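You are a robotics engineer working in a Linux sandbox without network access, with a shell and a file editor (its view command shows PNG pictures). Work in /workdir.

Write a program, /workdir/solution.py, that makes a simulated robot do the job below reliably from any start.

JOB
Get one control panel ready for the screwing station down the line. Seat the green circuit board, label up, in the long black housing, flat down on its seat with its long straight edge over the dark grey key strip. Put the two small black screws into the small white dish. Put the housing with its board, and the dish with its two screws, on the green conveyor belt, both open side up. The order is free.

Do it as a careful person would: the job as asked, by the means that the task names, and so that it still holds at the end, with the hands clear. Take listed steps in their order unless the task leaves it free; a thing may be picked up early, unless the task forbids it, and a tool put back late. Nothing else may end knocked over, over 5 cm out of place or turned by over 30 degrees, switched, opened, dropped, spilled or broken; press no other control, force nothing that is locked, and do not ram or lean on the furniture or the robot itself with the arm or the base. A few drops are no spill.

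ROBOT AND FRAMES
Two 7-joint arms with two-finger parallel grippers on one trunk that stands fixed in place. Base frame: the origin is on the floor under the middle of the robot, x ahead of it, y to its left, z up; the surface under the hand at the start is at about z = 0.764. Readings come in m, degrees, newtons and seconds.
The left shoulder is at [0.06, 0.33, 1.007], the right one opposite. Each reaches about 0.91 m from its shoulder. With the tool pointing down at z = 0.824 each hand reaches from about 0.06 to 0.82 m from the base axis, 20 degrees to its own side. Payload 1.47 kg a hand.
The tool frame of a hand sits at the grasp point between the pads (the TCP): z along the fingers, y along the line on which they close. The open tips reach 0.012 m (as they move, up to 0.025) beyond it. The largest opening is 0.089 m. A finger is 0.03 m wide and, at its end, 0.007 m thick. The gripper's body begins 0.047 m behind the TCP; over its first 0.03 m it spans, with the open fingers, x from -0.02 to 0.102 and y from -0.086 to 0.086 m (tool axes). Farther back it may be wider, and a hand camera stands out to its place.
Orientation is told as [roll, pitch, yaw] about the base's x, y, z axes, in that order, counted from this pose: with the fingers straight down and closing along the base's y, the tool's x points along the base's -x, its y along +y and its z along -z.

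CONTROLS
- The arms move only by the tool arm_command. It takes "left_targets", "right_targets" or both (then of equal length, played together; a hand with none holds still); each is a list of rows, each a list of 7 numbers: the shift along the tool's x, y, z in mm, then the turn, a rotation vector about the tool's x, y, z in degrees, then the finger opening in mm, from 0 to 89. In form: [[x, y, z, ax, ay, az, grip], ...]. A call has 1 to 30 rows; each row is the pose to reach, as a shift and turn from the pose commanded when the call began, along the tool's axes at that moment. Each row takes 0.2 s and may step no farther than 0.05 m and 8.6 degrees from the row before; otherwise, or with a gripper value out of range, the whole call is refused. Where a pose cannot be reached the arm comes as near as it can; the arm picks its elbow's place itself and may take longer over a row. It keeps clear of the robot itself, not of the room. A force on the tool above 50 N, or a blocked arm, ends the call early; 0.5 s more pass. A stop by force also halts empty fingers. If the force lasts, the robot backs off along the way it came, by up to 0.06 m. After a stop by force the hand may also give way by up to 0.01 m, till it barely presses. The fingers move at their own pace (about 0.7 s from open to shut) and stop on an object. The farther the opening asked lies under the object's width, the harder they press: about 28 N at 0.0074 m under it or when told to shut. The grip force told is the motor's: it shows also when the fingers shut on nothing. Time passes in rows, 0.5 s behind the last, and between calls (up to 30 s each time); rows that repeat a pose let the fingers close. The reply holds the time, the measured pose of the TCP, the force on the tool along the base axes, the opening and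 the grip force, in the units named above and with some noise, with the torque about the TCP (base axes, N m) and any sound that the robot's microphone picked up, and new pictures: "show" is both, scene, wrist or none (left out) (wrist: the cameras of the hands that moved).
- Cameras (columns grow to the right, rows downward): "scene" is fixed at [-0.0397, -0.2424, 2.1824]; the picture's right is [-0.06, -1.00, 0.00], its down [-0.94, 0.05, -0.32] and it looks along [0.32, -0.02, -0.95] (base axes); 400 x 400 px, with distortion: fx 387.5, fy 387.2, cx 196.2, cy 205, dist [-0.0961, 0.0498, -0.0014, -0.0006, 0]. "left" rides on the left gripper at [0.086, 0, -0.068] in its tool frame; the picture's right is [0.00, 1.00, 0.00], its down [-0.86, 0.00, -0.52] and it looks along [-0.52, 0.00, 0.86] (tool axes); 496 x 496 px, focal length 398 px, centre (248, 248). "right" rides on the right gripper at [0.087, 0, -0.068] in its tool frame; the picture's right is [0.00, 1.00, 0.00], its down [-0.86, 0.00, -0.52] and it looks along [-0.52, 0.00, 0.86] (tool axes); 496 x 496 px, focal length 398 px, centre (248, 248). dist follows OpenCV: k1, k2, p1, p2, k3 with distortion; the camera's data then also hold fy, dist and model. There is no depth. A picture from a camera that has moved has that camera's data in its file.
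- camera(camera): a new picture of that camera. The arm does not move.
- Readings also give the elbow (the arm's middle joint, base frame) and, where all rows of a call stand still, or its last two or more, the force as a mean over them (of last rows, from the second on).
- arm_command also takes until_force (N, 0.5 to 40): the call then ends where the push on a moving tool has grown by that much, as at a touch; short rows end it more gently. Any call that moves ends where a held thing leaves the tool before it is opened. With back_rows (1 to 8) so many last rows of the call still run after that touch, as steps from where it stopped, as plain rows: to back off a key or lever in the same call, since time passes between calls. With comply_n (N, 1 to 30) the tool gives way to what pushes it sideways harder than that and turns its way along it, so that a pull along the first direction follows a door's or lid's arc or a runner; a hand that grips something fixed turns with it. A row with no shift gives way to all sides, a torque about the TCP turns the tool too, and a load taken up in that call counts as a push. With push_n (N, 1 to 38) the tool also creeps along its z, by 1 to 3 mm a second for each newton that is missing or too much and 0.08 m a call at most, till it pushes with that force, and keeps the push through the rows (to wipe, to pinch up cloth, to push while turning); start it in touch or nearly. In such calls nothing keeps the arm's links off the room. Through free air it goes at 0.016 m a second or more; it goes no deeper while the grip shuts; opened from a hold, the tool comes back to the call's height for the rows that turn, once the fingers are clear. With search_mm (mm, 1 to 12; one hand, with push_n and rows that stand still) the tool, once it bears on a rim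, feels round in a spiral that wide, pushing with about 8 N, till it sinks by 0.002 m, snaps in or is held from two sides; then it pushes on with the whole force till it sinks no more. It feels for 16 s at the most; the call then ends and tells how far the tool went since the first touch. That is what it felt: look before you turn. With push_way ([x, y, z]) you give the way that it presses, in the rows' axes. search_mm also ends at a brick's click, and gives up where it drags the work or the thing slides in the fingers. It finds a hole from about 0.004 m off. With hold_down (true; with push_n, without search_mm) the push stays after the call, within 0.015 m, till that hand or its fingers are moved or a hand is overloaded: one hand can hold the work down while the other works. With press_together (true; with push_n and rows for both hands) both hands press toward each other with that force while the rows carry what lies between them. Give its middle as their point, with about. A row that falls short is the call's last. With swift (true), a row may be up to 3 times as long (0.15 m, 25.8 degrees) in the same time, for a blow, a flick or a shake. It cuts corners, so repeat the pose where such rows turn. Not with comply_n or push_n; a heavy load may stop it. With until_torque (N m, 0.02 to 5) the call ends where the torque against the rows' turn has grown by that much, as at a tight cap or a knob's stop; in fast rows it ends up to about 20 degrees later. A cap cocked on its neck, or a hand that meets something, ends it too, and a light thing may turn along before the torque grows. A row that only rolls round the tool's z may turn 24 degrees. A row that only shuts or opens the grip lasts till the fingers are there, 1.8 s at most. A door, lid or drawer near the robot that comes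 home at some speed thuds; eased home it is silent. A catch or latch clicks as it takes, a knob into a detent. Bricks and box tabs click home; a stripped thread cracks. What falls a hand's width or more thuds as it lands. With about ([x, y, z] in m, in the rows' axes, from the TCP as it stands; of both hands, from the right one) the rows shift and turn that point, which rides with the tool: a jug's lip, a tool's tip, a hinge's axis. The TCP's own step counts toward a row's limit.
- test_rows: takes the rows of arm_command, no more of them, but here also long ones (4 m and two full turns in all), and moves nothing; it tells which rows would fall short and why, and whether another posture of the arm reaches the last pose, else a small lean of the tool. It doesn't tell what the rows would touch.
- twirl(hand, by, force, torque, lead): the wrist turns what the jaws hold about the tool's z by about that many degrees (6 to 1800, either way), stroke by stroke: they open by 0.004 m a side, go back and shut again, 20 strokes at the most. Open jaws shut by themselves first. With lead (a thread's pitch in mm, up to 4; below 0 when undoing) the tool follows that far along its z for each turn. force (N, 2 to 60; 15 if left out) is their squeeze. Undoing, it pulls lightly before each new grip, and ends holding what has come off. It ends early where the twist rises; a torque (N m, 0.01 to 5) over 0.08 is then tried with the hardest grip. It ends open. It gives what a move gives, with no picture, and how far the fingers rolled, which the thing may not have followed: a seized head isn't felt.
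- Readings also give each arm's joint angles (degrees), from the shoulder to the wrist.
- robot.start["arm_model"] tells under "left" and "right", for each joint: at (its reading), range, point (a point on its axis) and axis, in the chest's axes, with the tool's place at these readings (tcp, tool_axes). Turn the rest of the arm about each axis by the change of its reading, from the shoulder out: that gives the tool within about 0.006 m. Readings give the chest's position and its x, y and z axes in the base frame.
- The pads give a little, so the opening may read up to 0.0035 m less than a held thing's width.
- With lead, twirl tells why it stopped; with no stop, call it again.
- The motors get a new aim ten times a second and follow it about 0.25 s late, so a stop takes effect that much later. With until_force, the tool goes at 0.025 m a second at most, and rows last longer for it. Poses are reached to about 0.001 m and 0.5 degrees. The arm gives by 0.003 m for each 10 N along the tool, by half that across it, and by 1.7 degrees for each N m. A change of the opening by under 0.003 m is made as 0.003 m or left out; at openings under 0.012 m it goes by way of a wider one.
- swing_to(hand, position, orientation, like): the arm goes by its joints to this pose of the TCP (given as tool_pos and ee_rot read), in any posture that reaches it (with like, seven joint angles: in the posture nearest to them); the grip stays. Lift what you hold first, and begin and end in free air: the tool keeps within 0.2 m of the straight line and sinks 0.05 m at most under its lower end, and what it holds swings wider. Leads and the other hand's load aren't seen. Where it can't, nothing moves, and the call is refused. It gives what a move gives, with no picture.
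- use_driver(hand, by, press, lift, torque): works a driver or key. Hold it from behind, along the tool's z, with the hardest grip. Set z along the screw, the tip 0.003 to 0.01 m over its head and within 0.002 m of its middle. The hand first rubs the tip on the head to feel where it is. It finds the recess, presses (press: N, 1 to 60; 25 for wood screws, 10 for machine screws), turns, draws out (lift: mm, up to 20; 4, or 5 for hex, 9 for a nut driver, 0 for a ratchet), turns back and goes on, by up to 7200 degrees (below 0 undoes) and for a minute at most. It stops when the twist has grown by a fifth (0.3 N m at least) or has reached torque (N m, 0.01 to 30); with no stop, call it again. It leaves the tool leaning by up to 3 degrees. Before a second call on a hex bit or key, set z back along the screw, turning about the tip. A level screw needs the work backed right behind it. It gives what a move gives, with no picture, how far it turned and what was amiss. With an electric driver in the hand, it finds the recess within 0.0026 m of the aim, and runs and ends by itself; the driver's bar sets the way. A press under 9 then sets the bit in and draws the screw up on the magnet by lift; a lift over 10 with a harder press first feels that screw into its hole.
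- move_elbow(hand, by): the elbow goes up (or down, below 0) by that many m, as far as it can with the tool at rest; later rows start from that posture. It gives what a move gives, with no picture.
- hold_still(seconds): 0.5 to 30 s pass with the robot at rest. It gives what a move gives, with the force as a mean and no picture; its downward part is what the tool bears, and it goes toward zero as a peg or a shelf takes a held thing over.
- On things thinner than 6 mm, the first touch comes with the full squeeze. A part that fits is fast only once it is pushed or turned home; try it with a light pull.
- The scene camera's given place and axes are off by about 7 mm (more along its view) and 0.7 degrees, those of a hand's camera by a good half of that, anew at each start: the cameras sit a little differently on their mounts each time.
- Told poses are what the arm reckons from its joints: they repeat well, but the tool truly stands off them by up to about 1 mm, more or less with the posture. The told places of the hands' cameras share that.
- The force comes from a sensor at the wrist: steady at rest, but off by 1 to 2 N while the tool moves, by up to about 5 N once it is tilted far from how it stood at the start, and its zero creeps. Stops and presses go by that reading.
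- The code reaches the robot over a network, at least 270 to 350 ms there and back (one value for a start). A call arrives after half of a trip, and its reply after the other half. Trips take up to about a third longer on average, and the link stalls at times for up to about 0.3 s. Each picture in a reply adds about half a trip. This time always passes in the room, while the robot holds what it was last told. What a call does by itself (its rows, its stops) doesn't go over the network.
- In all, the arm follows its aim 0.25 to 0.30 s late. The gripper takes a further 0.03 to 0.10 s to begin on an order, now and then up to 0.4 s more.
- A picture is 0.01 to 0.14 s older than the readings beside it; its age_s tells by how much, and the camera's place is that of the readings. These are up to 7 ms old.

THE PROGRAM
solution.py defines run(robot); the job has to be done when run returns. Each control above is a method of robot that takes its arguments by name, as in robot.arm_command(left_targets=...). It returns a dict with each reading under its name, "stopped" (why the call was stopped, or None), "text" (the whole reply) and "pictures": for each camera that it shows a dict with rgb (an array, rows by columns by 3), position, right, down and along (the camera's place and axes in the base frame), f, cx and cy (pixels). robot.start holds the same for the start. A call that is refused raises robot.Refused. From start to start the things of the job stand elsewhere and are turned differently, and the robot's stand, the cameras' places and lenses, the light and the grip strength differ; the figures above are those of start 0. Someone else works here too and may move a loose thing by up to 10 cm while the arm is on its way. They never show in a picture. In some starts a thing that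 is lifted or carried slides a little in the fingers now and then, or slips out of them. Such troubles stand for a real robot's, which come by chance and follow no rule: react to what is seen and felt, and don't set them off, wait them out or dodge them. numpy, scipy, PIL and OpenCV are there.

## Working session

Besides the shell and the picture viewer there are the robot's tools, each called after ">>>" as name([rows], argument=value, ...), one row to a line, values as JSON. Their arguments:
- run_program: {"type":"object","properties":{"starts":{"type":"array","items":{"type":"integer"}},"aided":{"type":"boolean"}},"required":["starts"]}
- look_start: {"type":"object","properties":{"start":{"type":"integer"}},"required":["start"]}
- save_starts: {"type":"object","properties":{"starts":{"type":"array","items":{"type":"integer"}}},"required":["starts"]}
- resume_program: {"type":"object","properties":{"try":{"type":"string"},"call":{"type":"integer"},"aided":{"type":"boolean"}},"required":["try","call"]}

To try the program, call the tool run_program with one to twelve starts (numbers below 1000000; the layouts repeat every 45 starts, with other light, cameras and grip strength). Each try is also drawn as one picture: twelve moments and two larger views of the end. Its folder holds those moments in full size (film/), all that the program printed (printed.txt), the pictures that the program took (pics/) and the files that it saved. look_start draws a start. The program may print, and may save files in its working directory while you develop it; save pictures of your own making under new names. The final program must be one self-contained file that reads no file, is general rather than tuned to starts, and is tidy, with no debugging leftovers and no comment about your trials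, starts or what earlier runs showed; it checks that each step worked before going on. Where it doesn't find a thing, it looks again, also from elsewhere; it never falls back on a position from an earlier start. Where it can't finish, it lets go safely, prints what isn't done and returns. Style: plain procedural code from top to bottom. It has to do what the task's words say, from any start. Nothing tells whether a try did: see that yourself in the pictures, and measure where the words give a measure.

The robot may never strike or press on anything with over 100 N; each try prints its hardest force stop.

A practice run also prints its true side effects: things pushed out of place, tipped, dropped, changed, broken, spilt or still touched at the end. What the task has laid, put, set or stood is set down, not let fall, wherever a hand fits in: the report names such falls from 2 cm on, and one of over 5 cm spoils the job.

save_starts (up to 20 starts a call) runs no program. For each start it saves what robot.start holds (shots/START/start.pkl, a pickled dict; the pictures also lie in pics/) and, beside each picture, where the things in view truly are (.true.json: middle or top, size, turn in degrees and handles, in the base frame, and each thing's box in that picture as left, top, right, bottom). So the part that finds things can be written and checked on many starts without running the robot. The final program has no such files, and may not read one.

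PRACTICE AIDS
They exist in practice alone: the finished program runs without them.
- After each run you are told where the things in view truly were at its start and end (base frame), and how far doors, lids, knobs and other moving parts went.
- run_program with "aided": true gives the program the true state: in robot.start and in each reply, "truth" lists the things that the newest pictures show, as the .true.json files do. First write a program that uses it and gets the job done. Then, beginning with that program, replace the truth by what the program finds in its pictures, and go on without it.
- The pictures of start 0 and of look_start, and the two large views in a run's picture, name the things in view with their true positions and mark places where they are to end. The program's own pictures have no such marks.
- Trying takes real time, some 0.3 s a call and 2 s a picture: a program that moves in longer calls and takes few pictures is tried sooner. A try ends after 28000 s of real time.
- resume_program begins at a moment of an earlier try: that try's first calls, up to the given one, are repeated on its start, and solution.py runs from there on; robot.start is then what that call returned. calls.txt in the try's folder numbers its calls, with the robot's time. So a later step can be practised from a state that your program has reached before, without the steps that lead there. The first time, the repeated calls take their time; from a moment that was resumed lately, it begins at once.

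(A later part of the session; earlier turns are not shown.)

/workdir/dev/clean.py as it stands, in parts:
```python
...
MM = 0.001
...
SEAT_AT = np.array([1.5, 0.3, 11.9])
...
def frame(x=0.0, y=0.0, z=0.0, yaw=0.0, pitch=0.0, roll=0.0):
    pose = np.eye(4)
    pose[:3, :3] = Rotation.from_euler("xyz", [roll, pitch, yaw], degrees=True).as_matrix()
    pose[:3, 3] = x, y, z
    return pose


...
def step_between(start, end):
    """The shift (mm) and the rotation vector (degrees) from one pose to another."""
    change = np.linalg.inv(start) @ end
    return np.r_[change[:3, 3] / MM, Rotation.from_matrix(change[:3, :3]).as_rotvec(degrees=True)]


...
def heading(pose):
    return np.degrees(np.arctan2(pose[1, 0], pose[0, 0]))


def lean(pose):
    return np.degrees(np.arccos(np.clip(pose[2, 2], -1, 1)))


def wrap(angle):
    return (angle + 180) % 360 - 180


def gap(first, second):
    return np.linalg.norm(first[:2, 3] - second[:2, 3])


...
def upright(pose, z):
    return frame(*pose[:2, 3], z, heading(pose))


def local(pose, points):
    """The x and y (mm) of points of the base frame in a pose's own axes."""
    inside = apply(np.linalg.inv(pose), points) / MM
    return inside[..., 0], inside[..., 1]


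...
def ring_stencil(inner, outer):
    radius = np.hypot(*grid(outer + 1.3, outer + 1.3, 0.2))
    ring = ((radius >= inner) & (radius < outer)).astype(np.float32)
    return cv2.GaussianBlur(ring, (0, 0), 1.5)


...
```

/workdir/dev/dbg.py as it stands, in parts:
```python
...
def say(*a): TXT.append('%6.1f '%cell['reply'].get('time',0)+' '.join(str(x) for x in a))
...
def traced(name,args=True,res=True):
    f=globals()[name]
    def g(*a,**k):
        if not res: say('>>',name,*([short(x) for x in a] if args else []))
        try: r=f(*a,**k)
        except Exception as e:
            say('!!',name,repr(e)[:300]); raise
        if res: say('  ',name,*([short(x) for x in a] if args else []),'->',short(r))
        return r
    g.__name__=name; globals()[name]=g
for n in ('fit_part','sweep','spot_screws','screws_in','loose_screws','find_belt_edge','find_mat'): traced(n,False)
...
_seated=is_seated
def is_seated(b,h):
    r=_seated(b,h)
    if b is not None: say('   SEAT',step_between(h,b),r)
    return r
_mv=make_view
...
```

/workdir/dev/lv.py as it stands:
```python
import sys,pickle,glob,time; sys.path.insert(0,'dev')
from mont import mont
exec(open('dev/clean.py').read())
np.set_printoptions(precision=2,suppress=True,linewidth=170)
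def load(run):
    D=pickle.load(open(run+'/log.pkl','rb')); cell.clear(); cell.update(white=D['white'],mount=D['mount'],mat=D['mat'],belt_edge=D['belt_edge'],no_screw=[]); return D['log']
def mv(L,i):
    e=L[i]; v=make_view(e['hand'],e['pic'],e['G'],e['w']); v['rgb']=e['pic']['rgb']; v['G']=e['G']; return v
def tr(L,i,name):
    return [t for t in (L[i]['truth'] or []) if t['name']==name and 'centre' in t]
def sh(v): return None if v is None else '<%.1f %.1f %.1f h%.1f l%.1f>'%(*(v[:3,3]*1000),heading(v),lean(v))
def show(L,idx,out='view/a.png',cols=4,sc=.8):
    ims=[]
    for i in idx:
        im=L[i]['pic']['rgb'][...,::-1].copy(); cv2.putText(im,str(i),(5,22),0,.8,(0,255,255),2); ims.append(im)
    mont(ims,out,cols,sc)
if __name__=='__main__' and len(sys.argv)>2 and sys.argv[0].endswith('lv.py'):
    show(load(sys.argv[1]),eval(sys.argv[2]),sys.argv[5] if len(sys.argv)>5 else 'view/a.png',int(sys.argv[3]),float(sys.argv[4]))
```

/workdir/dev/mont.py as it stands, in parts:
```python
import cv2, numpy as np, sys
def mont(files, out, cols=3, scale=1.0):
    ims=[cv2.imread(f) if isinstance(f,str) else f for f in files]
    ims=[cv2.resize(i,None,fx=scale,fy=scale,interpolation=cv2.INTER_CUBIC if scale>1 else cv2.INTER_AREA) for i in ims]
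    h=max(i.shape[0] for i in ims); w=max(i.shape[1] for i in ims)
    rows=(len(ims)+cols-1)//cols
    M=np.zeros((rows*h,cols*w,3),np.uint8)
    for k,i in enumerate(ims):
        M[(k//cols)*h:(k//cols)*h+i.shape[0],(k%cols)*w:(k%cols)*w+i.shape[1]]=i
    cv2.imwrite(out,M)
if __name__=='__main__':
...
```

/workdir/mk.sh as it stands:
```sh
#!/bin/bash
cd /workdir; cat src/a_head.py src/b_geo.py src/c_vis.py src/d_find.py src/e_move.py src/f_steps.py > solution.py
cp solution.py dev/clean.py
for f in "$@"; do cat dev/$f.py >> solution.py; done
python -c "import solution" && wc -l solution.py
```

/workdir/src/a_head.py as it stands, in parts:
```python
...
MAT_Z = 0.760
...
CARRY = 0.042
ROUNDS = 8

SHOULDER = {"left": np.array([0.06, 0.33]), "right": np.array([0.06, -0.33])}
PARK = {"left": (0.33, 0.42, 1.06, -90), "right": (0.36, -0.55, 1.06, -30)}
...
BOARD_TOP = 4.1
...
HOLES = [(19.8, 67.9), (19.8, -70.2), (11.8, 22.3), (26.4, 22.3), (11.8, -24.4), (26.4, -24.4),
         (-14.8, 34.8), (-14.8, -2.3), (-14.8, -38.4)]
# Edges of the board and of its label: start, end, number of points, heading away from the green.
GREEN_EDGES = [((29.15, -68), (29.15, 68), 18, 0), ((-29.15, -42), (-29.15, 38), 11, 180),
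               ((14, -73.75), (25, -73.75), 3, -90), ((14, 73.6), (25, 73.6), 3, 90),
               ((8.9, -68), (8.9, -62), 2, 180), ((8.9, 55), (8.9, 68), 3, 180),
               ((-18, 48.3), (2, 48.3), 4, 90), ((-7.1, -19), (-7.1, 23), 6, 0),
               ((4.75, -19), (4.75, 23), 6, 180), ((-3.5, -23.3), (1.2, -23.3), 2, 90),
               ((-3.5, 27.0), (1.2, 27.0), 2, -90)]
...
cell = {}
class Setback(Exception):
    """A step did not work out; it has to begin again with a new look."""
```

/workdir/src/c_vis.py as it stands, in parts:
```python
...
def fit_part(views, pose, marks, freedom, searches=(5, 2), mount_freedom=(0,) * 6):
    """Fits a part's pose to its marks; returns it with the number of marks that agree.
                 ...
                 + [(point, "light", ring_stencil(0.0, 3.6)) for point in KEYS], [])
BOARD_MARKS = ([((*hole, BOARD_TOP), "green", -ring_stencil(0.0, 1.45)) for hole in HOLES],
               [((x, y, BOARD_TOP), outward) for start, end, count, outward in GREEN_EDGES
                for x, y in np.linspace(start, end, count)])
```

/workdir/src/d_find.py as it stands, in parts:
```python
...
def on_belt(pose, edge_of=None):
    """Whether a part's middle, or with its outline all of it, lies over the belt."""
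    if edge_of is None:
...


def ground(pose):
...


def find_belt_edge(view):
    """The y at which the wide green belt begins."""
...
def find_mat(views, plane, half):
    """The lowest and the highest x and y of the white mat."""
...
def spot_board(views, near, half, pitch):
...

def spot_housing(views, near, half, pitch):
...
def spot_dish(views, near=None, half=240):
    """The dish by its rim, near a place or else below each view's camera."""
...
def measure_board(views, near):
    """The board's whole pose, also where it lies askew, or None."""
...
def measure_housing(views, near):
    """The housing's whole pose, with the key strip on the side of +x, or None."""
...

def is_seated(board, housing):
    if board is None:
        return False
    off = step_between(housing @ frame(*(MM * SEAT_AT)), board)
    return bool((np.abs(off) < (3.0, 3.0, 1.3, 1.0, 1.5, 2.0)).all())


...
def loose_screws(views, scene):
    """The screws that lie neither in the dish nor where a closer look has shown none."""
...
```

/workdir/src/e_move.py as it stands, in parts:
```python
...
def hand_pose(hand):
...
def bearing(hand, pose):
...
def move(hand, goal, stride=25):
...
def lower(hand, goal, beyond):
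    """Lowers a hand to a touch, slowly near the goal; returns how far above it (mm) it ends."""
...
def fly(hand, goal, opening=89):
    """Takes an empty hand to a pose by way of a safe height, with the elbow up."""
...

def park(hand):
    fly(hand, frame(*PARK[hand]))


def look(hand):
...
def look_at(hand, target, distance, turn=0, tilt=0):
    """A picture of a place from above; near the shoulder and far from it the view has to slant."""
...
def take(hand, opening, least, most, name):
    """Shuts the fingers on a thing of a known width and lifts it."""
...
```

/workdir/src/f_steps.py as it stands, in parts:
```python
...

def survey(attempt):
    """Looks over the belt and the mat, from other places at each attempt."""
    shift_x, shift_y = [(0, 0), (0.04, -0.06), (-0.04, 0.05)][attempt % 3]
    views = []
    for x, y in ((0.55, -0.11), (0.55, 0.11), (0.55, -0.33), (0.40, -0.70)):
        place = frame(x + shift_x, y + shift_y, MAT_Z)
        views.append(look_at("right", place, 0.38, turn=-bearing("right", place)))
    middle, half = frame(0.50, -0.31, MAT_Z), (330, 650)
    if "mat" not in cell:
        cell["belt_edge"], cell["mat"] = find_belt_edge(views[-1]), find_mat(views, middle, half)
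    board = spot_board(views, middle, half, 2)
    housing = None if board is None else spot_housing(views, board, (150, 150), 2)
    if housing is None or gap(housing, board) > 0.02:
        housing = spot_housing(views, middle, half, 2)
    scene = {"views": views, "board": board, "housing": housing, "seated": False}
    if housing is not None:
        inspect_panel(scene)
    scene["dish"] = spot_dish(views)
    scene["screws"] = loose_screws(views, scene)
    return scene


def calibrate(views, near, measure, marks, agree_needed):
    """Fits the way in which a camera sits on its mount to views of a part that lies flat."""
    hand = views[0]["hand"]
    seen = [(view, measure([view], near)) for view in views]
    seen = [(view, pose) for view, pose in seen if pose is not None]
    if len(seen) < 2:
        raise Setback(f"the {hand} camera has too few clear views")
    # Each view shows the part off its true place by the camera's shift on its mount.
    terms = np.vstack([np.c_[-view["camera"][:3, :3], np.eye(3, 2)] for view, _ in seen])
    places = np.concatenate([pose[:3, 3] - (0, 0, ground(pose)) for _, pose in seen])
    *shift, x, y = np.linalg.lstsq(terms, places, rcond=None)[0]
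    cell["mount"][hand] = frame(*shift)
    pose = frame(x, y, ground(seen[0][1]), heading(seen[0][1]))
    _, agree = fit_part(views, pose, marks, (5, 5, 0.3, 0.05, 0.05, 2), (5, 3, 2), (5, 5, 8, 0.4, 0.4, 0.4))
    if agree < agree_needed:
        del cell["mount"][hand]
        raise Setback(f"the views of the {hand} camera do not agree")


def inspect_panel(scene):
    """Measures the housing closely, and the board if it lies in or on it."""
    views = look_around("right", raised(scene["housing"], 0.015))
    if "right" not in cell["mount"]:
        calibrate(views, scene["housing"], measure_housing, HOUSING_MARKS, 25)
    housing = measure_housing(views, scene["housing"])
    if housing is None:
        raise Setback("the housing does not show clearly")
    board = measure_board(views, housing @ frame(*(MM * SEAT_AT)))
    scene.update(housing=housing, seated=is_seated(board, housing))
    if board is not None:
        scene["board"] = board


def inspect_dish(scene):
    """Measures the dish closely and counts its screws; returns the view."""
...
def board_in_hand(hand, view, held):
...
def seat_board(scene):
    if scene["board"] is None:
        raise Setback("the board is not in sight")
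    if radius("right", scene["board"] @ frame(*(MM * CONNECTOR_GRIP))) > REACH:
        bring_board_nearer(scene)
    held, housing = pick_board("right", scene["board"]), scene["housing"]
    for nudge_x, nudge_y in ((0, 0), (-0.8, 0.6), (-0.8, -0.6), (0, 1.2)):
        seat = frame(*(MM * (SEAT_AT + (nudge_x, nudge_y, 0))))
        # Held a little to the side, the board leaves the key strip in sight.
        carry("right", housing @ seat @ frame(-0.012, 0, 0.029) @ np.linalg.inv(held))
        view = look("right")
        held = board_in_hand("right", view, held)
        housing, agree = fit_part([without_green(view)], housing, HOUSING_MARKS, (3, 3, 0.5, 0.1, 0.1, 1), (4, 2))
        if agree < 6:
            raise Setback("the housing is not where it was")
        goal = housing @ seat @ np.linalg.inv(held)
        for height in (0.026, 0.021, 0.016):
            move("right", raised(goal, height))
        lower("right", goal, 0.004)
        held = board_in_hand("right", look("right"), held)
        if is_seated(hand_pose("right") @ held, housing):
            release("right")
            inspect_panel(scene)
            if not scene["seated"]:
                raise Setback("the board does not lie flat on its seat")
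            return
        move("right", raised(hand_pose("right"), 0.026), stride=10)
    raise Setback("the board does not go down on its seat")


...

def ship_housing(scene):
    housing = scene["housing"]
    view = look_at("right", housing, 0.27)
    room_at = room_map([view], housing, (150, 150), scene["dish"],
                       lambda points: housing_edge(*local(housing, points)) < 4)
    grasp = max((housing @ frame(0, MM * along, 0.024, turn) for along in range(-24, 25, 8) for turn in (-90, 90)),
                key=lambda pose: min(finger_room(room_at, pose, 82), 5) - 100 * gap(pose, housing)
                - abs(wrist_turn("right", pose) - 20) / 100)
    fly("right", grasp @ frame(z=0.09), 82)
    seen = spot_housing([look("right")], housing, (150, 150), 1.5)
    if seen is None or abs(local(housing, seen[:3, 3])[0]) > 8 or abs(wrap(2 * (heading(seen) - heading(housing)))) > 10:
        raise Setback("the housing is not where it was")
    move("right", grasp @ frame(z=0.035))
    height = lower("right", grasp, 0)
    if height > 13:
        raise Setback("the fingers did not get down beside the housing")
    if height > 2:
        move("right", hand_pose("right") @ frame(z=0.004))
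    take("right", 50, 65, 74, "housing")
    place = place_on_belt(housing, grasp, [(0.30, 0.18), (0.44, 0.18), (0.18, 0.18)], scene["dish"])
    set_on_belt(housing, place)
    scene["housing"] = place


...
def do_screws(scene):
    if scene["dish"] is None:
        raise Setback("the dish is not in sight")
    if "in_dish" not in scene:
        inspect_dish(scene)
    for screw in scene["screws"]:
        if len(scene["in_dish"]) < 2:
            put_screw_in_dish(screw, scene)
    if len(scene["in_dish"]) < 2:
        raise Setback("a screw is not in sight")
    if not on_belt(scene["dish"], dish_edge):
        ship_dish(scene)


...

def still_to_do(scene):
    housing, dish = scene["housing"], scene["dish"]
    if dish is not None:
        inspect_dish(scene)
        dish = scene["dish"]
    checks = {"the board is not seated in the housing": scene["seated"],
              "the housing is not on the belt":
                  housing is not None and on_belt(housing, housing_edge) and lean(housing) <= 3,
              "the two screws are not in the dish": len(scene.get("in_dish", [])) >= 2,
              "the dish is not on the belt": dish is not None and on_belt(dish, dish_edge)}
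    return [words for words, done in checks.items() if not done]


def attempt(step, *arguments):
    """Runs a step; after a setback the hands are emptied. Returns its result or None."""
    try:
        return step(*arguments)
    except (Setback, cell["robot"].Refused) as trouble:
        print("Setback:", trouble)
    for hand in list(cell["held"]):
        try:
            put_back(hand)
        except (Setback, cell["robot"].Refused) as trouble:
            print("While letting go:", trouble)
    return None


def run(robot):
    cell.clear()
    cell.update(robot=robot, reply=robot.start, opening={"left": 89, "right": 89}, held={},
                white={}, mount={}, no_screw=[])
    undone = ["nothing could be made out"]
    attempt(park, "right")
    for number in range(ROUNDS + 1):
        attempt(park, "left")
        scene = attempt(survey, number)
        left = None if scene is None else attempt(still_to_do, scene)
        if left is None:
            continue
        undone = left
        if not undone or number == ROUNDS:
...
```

```bash
cd /workdir && grep -n "SEAT" runs/008_start0/trace.txt runs/009_*/trace.txt | cut -c1-150; cat > dev/t10.py <<'E'
exec(open('dev/lv.py').read().split("if __name__")[0])
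import re
for run in sys.argv[1:]:
    L=load(run); lines=open(run+'/trace.txt').read().split('\n'); pics=[]
    for l in lines:
        m=re.search(r'PIC (\d+)',l)
        if m: pics.append(int(m.group(1)))
        if 'SEAT' in l and pics[-1]>7:
            idx=pics[-3:] if L[pics[-1]]['w']>80 else None
            if idx is None: continue
            V=[mv(L,i) for i in idx]
            near=frame(*tr(L,idx[0],'panel housing')[0]['centre'])
            h=measure_housing(V,upright(near,ground(near)))
            b=measure_board(V,h@frame(*(MM*SEAT_AT)))
            print(run[-8:],idx,'all   ',step_between(h,b))
            for name,marks in (('nostr',(BOARD_MARKS[0],BOARD_MARKS[1][18:])),('label',(BOARD_MARKS[0],BOARD_MARKS[1][44:])),('holes',(BOARD_MARKS[0],[]))):
                b2,n=fit_part(V,b,marks,(8,8,20,10,10,4),(2,1.5)); print('      ',name,step_between(h,b2),n)
E
python dev/t10.py runs/008_start0 runs/009_start3 runs/009_start9 runs/009_start23
```

```text
runs/008_start0/trace.txt:58:  74.2    SEAT [ 2.85  0.22 12.7  -0.67  0.02  0.46] True
runs/009_start23/trace.txt:84: 127.4    SEAT [ 2.13  0.8  12.92 -0.47 -0.05  1.15] True
runs/009_start23/trace.txt:97: 146.6    SEAT [ 1.77  1.02 11.46 -0.08 -1.5  -0.06] True
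runs/009_start23/trace.txt:175: 274.3    SEAT [ 2.34  0.95 11.84 -0.19  0.23  0.22] True
runs/009_start23/trace.txt:255: 387.7    SEAT [ 2.28  0.83 11.89  0.07  0.8   0.28] True
runs/009_start3/trace.txt:59:  82.1    SEAT [ 1.72  0.56 12.98 -0.4  -0.09  1.14] True
runs/009_start3/trace.txt:72: 101.8    SEAT [ 1.67  0.93 11.52  0.   -0.52 -0.23] True
runs/009_start3/trace.txt:196: 319.9    SEAT [ 1.53  0.91 11.66 -0.16 -0.39 -0.27] True
runs/009_start9/trace.txt:210: 311.4    SEAT [ 1.53  0.38 12.91  0.23 -0.12  0.83] True
runs/009_start9/trace.txt:223: 330.7    SEAT [ 1.43  0.46 11.56  0.01 -0.8   0.08] True
runs/009_start9/trace.txt:258: 399.6    SEAT [ 1.54  0.47 11.65 -0.29 -0.42  0.1 ] True
9_start3 [12, 13, 14] all    [ 1.65  0.94 11.47 -0.02 -0.55 -0.24]
       nostr [ 1.76  0.95 11.69 -0.08 -0.26 -0.23] 152
       label [ 1.74  1.03 11.83 -0.18 -0.31 -0.16] 75
       holes [ 1.79  1.08 11.76 -0.16 -0.44 -0.19] 27
9_start3 [38, 39, 40] all    [ 1.54  0.92 11.66 -0.13 -0.46 -0.26]
       nostr [ 1.61  0.92 11.68 -0.15 -0.26 -0.27] 150
       label [ 1.56  0.98 11.98 -0.05 -0.23 -0.3 ] 73
       holes [ 1.55  1.07 11.85 -0.2  -0.29 -0.31] 25
9_start9 [39, 40, 41] all    [ 1.48  0.44 11.56  0.06 -0.98  0.06]
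       nostr [ 1.61  0.42 11.84 -0.04 -0.18  0.1 ] 150
       label [ 1.52  0.49 12.45 -0.01  0.35  0.07] 74
       holes [ 1.55  0.57 12.29 -0.18 -0.05  0.08] 26
9_start9 [48, 49, 50] all    [ 1.55  0.46 11.67 -0.28 -0.45  0.09]
       nostr [ 1.69  0.45 11.99 -0.34  0.72  0.11] 134
       label [ 1.63  0.49 12.17 -0.21  0.01  0.09] 70
       holes [ 1.66  0.58 12.09 -0.22  0.02  0.01] 27
_start23 [17, 18, 19] all    [ 1.72  1.02 11.46 -0.06 -1.31 -0.06]
       nostr [ 1.85  1.   11.59 -0.31 -0.21  0.02] 146
       label [ 1.76  1.11 12.11 -0.22  0.45 -0.06] 74
       holes [ 1.81  1.13 11.76 -0.32 -0.29 -0.07] 26
_start23 [32, 33, 34] all    [ 2.37  0.94 11.85 -0.16  0.18  0.21]
       nostr [ 2.53  0.94 12.02 -0.24 -0.08  0.26] 143
       label [ 2.37  0.94 12.51 -0.13  0.43  0.22] 74
       holes [ 2.45  1.04 12.1  -0.21 -0.31  0.21] 26
_start23 [46, 47, 48] all    [ 2.28  0.83 11.9   0.07  0.89  0.28]
       nostr [ 2.42  0.85 12.12 -0.18  1.03  0.27] 136
       label [ 2.35  0.93 12.45 -0.2   0.44  0.25] 72
       holes [ 2.41  0.99 12.27 -0.22 -0.11  0.21] 26
```

```bash
cd /workdir && cat > dev/t11.py <<'E'
exec(open('dev/lv.py').read().split("if __name__")[0])
import re
def P(s):
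    x,y,z,h=re.match(r'.*<(\S+) (\S+) (\S+) h(\S+) ',s).groups(); return frame(float(x)*MM,float(y)*MM,float(z)*MM,float(h))
for run in sys.argv[1:]:
    L=load(run); lines=open(run+'/trace.txt').read().split('\n'); pics=[]; fits=[]
    for l in lines:
        m=re.search(r'PIC (\d+)',l)
        if m: pics.append(int(m.group(1)))
        if 'fit_part' in l: fits.append(l)
        if 'SEAT' in l and L[pics[-1]]['w']<20:
            h=P(fits[-2]); b=P(fits[-1])
            for i in (pics[-2],pics[-1]):
                v=mv(L,i); b0=P(fits[-3]) if i==pics[-2] else b
                for name,marks in (('all  ',BOARD_MARKS),('nostr',(BOARD_MARKS[0],BOARD_MARKS[1][18:]))):
                    b2,n=fit_part([v],b0,marks,(5, 2, 5, 4, 8, 3), (6, 3, 1.5)); print(run[-8:],i,name,step_between(h,b2),n,step_between(v['G'],b2))
E
python dev/t11.py runs/008_start0 runs/009_start3 runs/009_start9 runs/009_start23; python dev/lv.py runs/009_start9 '[37,38,42,43]' 4 0.8
```

```text
8_start0 10 all   [-7.42  1.19 40.8  -0.17  0.25  0.09] 42 [  6.68  49.39 -29.22  -0.17   1.25   0.29]
8_start0 10 nostr [-7.45  1.16 40.85 -0.23  0.03  0.27] 30 [  6.66  49.36 -29.17  -0.22   1.03   0.47]
8_start0 11 all   [ 2.86  0.24 12.66 -0.63  0.22  0.5 ] 37 [  6.98  48.96 -28.86  -0.72   1.32   1.11]
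8_start0 11 nostr [ 2.32  0.37 12.31 -0.06 -0.37 -0.18] 30 [  6.43  49.08 -29.21  -0.15   0.73   0.42]
9_start3 10 all   [-7.73  1.02 40.05  0.59 -0.22  0.21] 43 [  8.08  49.53 -30.18  -0.41   0.18   0.2 ]
9_start3 10 nostr [-7.84  1.01 39.99  0.66 -0.41  0.26] 33 [  7.97  49.52 -30.23  -0.34  -0.01   0.26]
9_start3 11 all   [ 1.74  0.52 13.06 -0.37 -0.08  1.23] 36 [  8.27  49.39 -29.55  -1.27   0.13   1.33]
9_start3 11 nostr [ 1.14  0.68 12.59  0.44 -0.54  0.27] 31 [  7.66  49.54 -30.01  -0.46  -0.34   0.37]
9_start9 37 all   [-7.96 -0.34 39.89  0.38 -0.3   0.19] 34 [  6.69  49.41 -28.96   0.28  -0.6    0.19]
9_start9 37 nostr [-8.04 -0.36 39.9   0.33 -0.52  0.36] 24 [  6.61  49.39 -28.96   0.23  -0.82   0.36]
9_start9 38 all   [ 1.63  0.36 12.98  0.08 -0.05  0.92] 26 [  6.74  49.32 -28.81  -0.03  -0.85   1.02]
9_start9 38 nostr [ 1.13  0.51 12.6   0.34 -0.17  0.21] 24 [  6.25  49.47 -29.21   0.23  -0.96   0.32]
_start23 15 all   [-11.22   0.08  39.89   0.18  -0.16   0.06] 41 [  4.59  50.45 -29.13   0.38  -0.16  -0.14]
_start23 15 nostr [-11.28   0.09  39.88   0.09  -0.34   0.24] 30 [  4.54  50.46 -29.15   0.29  -0.34   0.03]
_start23 16 all   [ 2.23  0.86 12.93 -0.76  0.14  1.28] 29 [  5.25  50.01 -28.57  -0.46  -0.26   1.08]
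_start23 16 nostr [ 1.64  1.   12.45 -0.05 -0.06  0.14] 30 [  4.66  50.15 -29.05   0.25  -0.46  -0.06]
```

View /workdir/view/a.png

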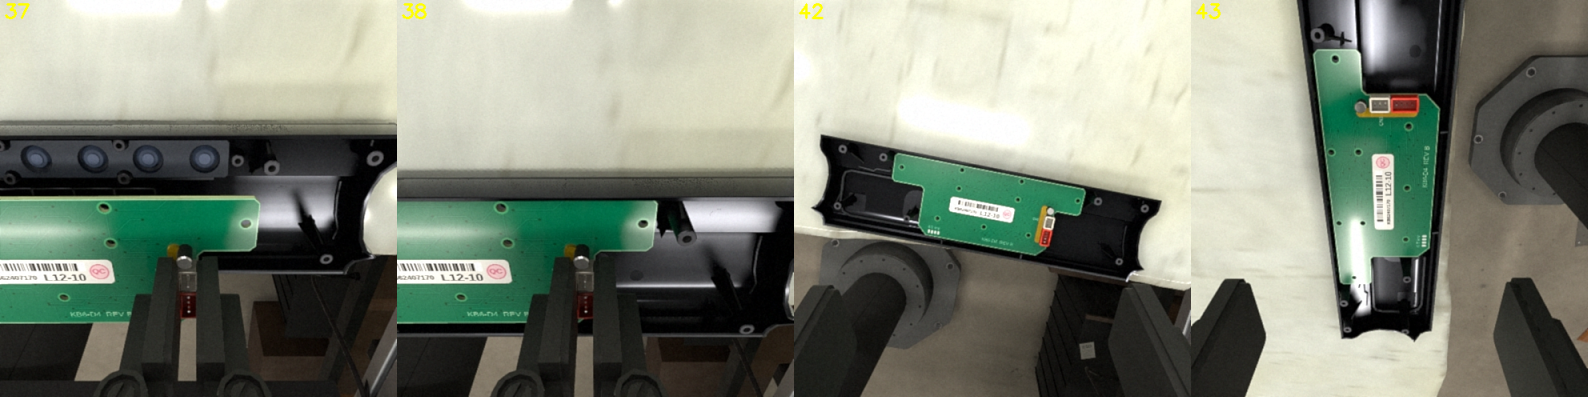

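```bash
cd /workdir && python - <<'E'
import re
def sub(path,a,b):
    s=open(path).read(); assert s.count(a)==1,(path,a,s.count(a)); open(path,'w').write(s.replace(a,b))
sub('src/a_head.py','''GREEN_EDGES = [((29.15, -68), (29.15, 68), 18, 0), ((-29.15, -42), (-29.15, 38), 11, 180),
''','''STRAIGHT_EDGE = [((29.15, -68), (29.15, 68), 18, 0)]
OTHER_EDGES = [((-29.15, -42), (-29.15, 38), 11, 180),
''')
sub('src/c_vis.py','''BOARD_MARKS = ([((*hole, BOARD_TOP), "green", -ring_stencil(0.0, 1.45)) for hole in HOLES],
               [((x, y, BOARD_TOP), outward) for start, end, count, outward in GREEN_EDGES
                for x, y in np.linspace(start, end, count)])
''','''# In the housing, the wall hides the board's straight edge.
BOARD_MARKS, SEATED_MARKS = (
    ([((*hole, BOARD_TOP), "green", -ring_stencil(0.0, 1.45)) for hole in HOLES],
     [((x, y, BOARD_TOP), outward) for start, end, count, outward in edges
      for x, y in np.linspace(start, end, count)])
    for edges in (STRAIGHT_EDGE + OTHER_EDGES, OTHER_EDGES))
''')
sub('src/d_find.py','''def is_seated(board, housing):
    if board is None:
        return False
    off = step_between(housing @ frame(*(MM * SEAT_AT)), board)
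    return bool((np.abs(off) < (3.0, 3.0, 1.3, 1.0, 1.5, 2.0)).all())
''','''def is_seated(views, board, housing, slack=1.0):
    board, agree = fit_part(views, board, SEATED_MARKS, (3, 3, 3, 3, 3, 3), (3, 1.5))
    off = step_between(housing @ frame(*(MM * SEAT_AT)), board)
    return agree >= 15 * len(views) and (np.abs(off) < slack * np.array([3.0, 3.0, 1.2, 1.0, 1.8, 2.0])).all()
''')
f='src/f_steps.py'
s=open(f).read()
a=s.index('def survey('); b=s.index('def calibrate(')
s=s[:a]+'''def survey(number):
    """Looks over the mat and the belt, from other places in each round."""
    shift_x, shift_y = [(0, 0), (0.03, -0.05), (-0.03, 0.05)][number % 3]
    views = []
    for x, y in ((0.55, 0.11), (0.55, -0.11), (0.55, -0.33), (0.36, -0.71)):
        place = frame(x + shift_x, y + shift_y, MAT_Z)
        views.append(look_at("right", place, 0.38, turn=-bearing("right", place)))
    middle, half = frame(0.48, -0.31, MAT_Z), (350, 650)
    if "mat" not in cell:
        cell["belt_edge"], cell["mat"] = find_belt_edge(views[-1]), find_mat(views, middle, half)
    board = spot_board(views, middle, half, 2)
    housing = None if board is None else spot_housing(views, board, (150, 150), 2)
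    if housing is None or gap(housing, board) > 0.02:
        housing = spot_housing(views, middle, half, 2)
    scene = {"views": views, "board": board, "housing": housing, "seated": False}
    if housing is not None:
        inspect_panel(scene)
    scene["dish"] = spot_dish(views)
    scene["screws"] = loose_screws(views, scene)
    return scene


'''+s[b:]
open(f,'w').write(s)
sub(f,'''    scene.update(housing=housing, seated=is_seated(board, housing))
''','''    scene.update(housing=housing, seated=board is not None and is_seated(views, board, housing))
''')
sub(f,'''        lower("right", goal, 0.004)
        held = board_in_hand("right", look("right"), held)
        if is_seated(hand_pose("right") @ held, housing):
''','''        height = lower("right", goal, 0.004)
        view = look("right")
        held = board_in_hand("right", view, held)
        if height < 2 and is_seated([view], hand_pose("right") @ held, housing, slack=1.5):
''')
sub(f,'''    fly("right", grasp @ frame(z=0.09), 82)
    seen = spot_housing([look("right")], housing, (150, 150), 1.5)
    if seen is None or abs(local(housing, seen[:3, 3])[0]) > 8 or abs(wrap(2 * (heading(seen) - heading(housing)))) > 10:
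        raise Setback("the housing is not where it was")
    move("right", grasp @ frame(z=0.035))
    height = lower("right", grasp, 0)
    if height > 13:
        raise Setback("the fingers did not get down beside the housing")
    if height > 2:
        move("right", hand_pose("right") @ frame(z=0.004))
    take("right", 50, 65, 74, "housing")
''','''    fly("right", grasp @ frame(z=0.06), 82)
    check_panel(scene["board"])
    move("right", grasp @ frame(z=0.035))
    height = lower("right", grasp, 0)
    if height > 13:
        raise Setback("the fingers did not get down beside the housing")
    if height > 2:
        move("right", hand_pose("right") @ frame(z=0.004))
    check_panel(scene["board"])
    take("right", 50, 65, 74, "housing")
''')
sub(f,'''def ship_housing(scene):
''','''def check_panel(board):
    seen, agree = fit_part([look("right")], board, SEATED_MARKS, (4, 4, 1, 1, 1, 3), (5, 2))
    if agree < 10 or gap(seen, board) > 0.005:
        raise Setback("the housing is not where it was")


def ship_housing(scene):
''')
s=open(f).read()
a=s.index('def still_to_do(')
s=s[:a]+'''def still_to_do(scene):
    housing, dish = scene.get("housing"), scene.get("dish")
    checks = {"the board is not seated in the housing": scene.get("seated"),
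              "the housing is not on the belt":
                  housing is not None and on_belt(housing, housing_edge) and lean(housing) <= 3,
              "the two screws are not in the dish": len(scene.get("in_dish", [])) >= 2,
              "the dish is not on the belt": dish is not None and on_belt(dish, dish_edge)}
    return [words for words, done in checks.items() if not done]


def work(number):
    """One round: a survey, whatever is left to do, and a close look at the result."""
    park("right")
    park("left")
    scene = cell["scene"] = survey(number)
    for task in (do_screws, do_panel) if number % 2 else (do_panel, do_screws):
        task(scene)
    cell["scene"] = result = {"housing": scene["housing"], "dish": scene["dish"]}
    inspect_dish(result)
    inspect_panel(result)
    if still_to_do(result):
        raise Setback("; ".join(still_to_do(result)))


def attempt(step, *arguments):
    """Runs a step and tells whether it worked."""
    try:
        step(*arguments)
    except (Setback, cell["robot"].Refused) as trouble:
        print("Setback:", trouble)
        return False
    return True


def run(robot):
    cell.clear()
    cell.update(robot=robot, reply=robot.start, opening={"left": 89, "right": 89}, held={},
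                white={}, mount={}, no_screw=[], scene={})
    for number in range(ROUNDS):
        if attempt(work, number):
            break
        for hand in list(cell["held"]):
            attempt(put_back, hand)
    for hand in SHOULDER:
        attempt(park, hand)
    undone = still_to_do(cell["scene"])
    print("Not done: " + "; ".join(undone) if undone else "The panel and its screws are on the belt.")
'''
open(f,'w').write(s)
sub('src/e_move.py','''def park(hand):
    fly(hand, frame(*PARK[hand]))
''','''def park(hand):
    if gap(hand_pose(hand), frame(*PARK[hand])) > 0.01:
        fly(hand, frame(*PARK[hand]))
''')
sub('src/a_head.py','ROUNDS = 8','ROUNDS = 12')
sub('dev/dbg.py','''def is_seated(b,h):
    r=_seated(b,h)
    if b is not None: say('   SEAT',step_between(h,b),r)
''','''def is_seated(v,b,h,slack=1.0):
    r=_seated(v,b,h,slack)
    b2,n=fit_part.__wrapped__(v,b,SEATED_MARKS,(3,3,3,3,3,3),(3,1.5))
    say('   SEAT',step_between(h,b2),n,r)
''')
sub('dev/dbg.py',"g.__name__=name;","g.__name__=name; g.__wrapped__=f;")
E
./mk.sh dbg
```

```text
1138 solution.py
```

```bash
cd /workdir && python - <<'E'
def sub(path,a,b):
    s=open(path).read(); assert s.count(a)==1,(path,a,s.count(a)); open(path,'w').write(s.replace(a,b))
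sub('src/f_steps.py','''    if len(scene["in_dish"]) < 2:
        raise Setback("a screw is not in sight")
''','''    if len(scene["in_dish"]) < 2:
        cell["no_screw"].clear()
        raise Setback("a screw is not in sight")
''')
E
./mk.sh dbg
```

```text
1139 solution.py
```

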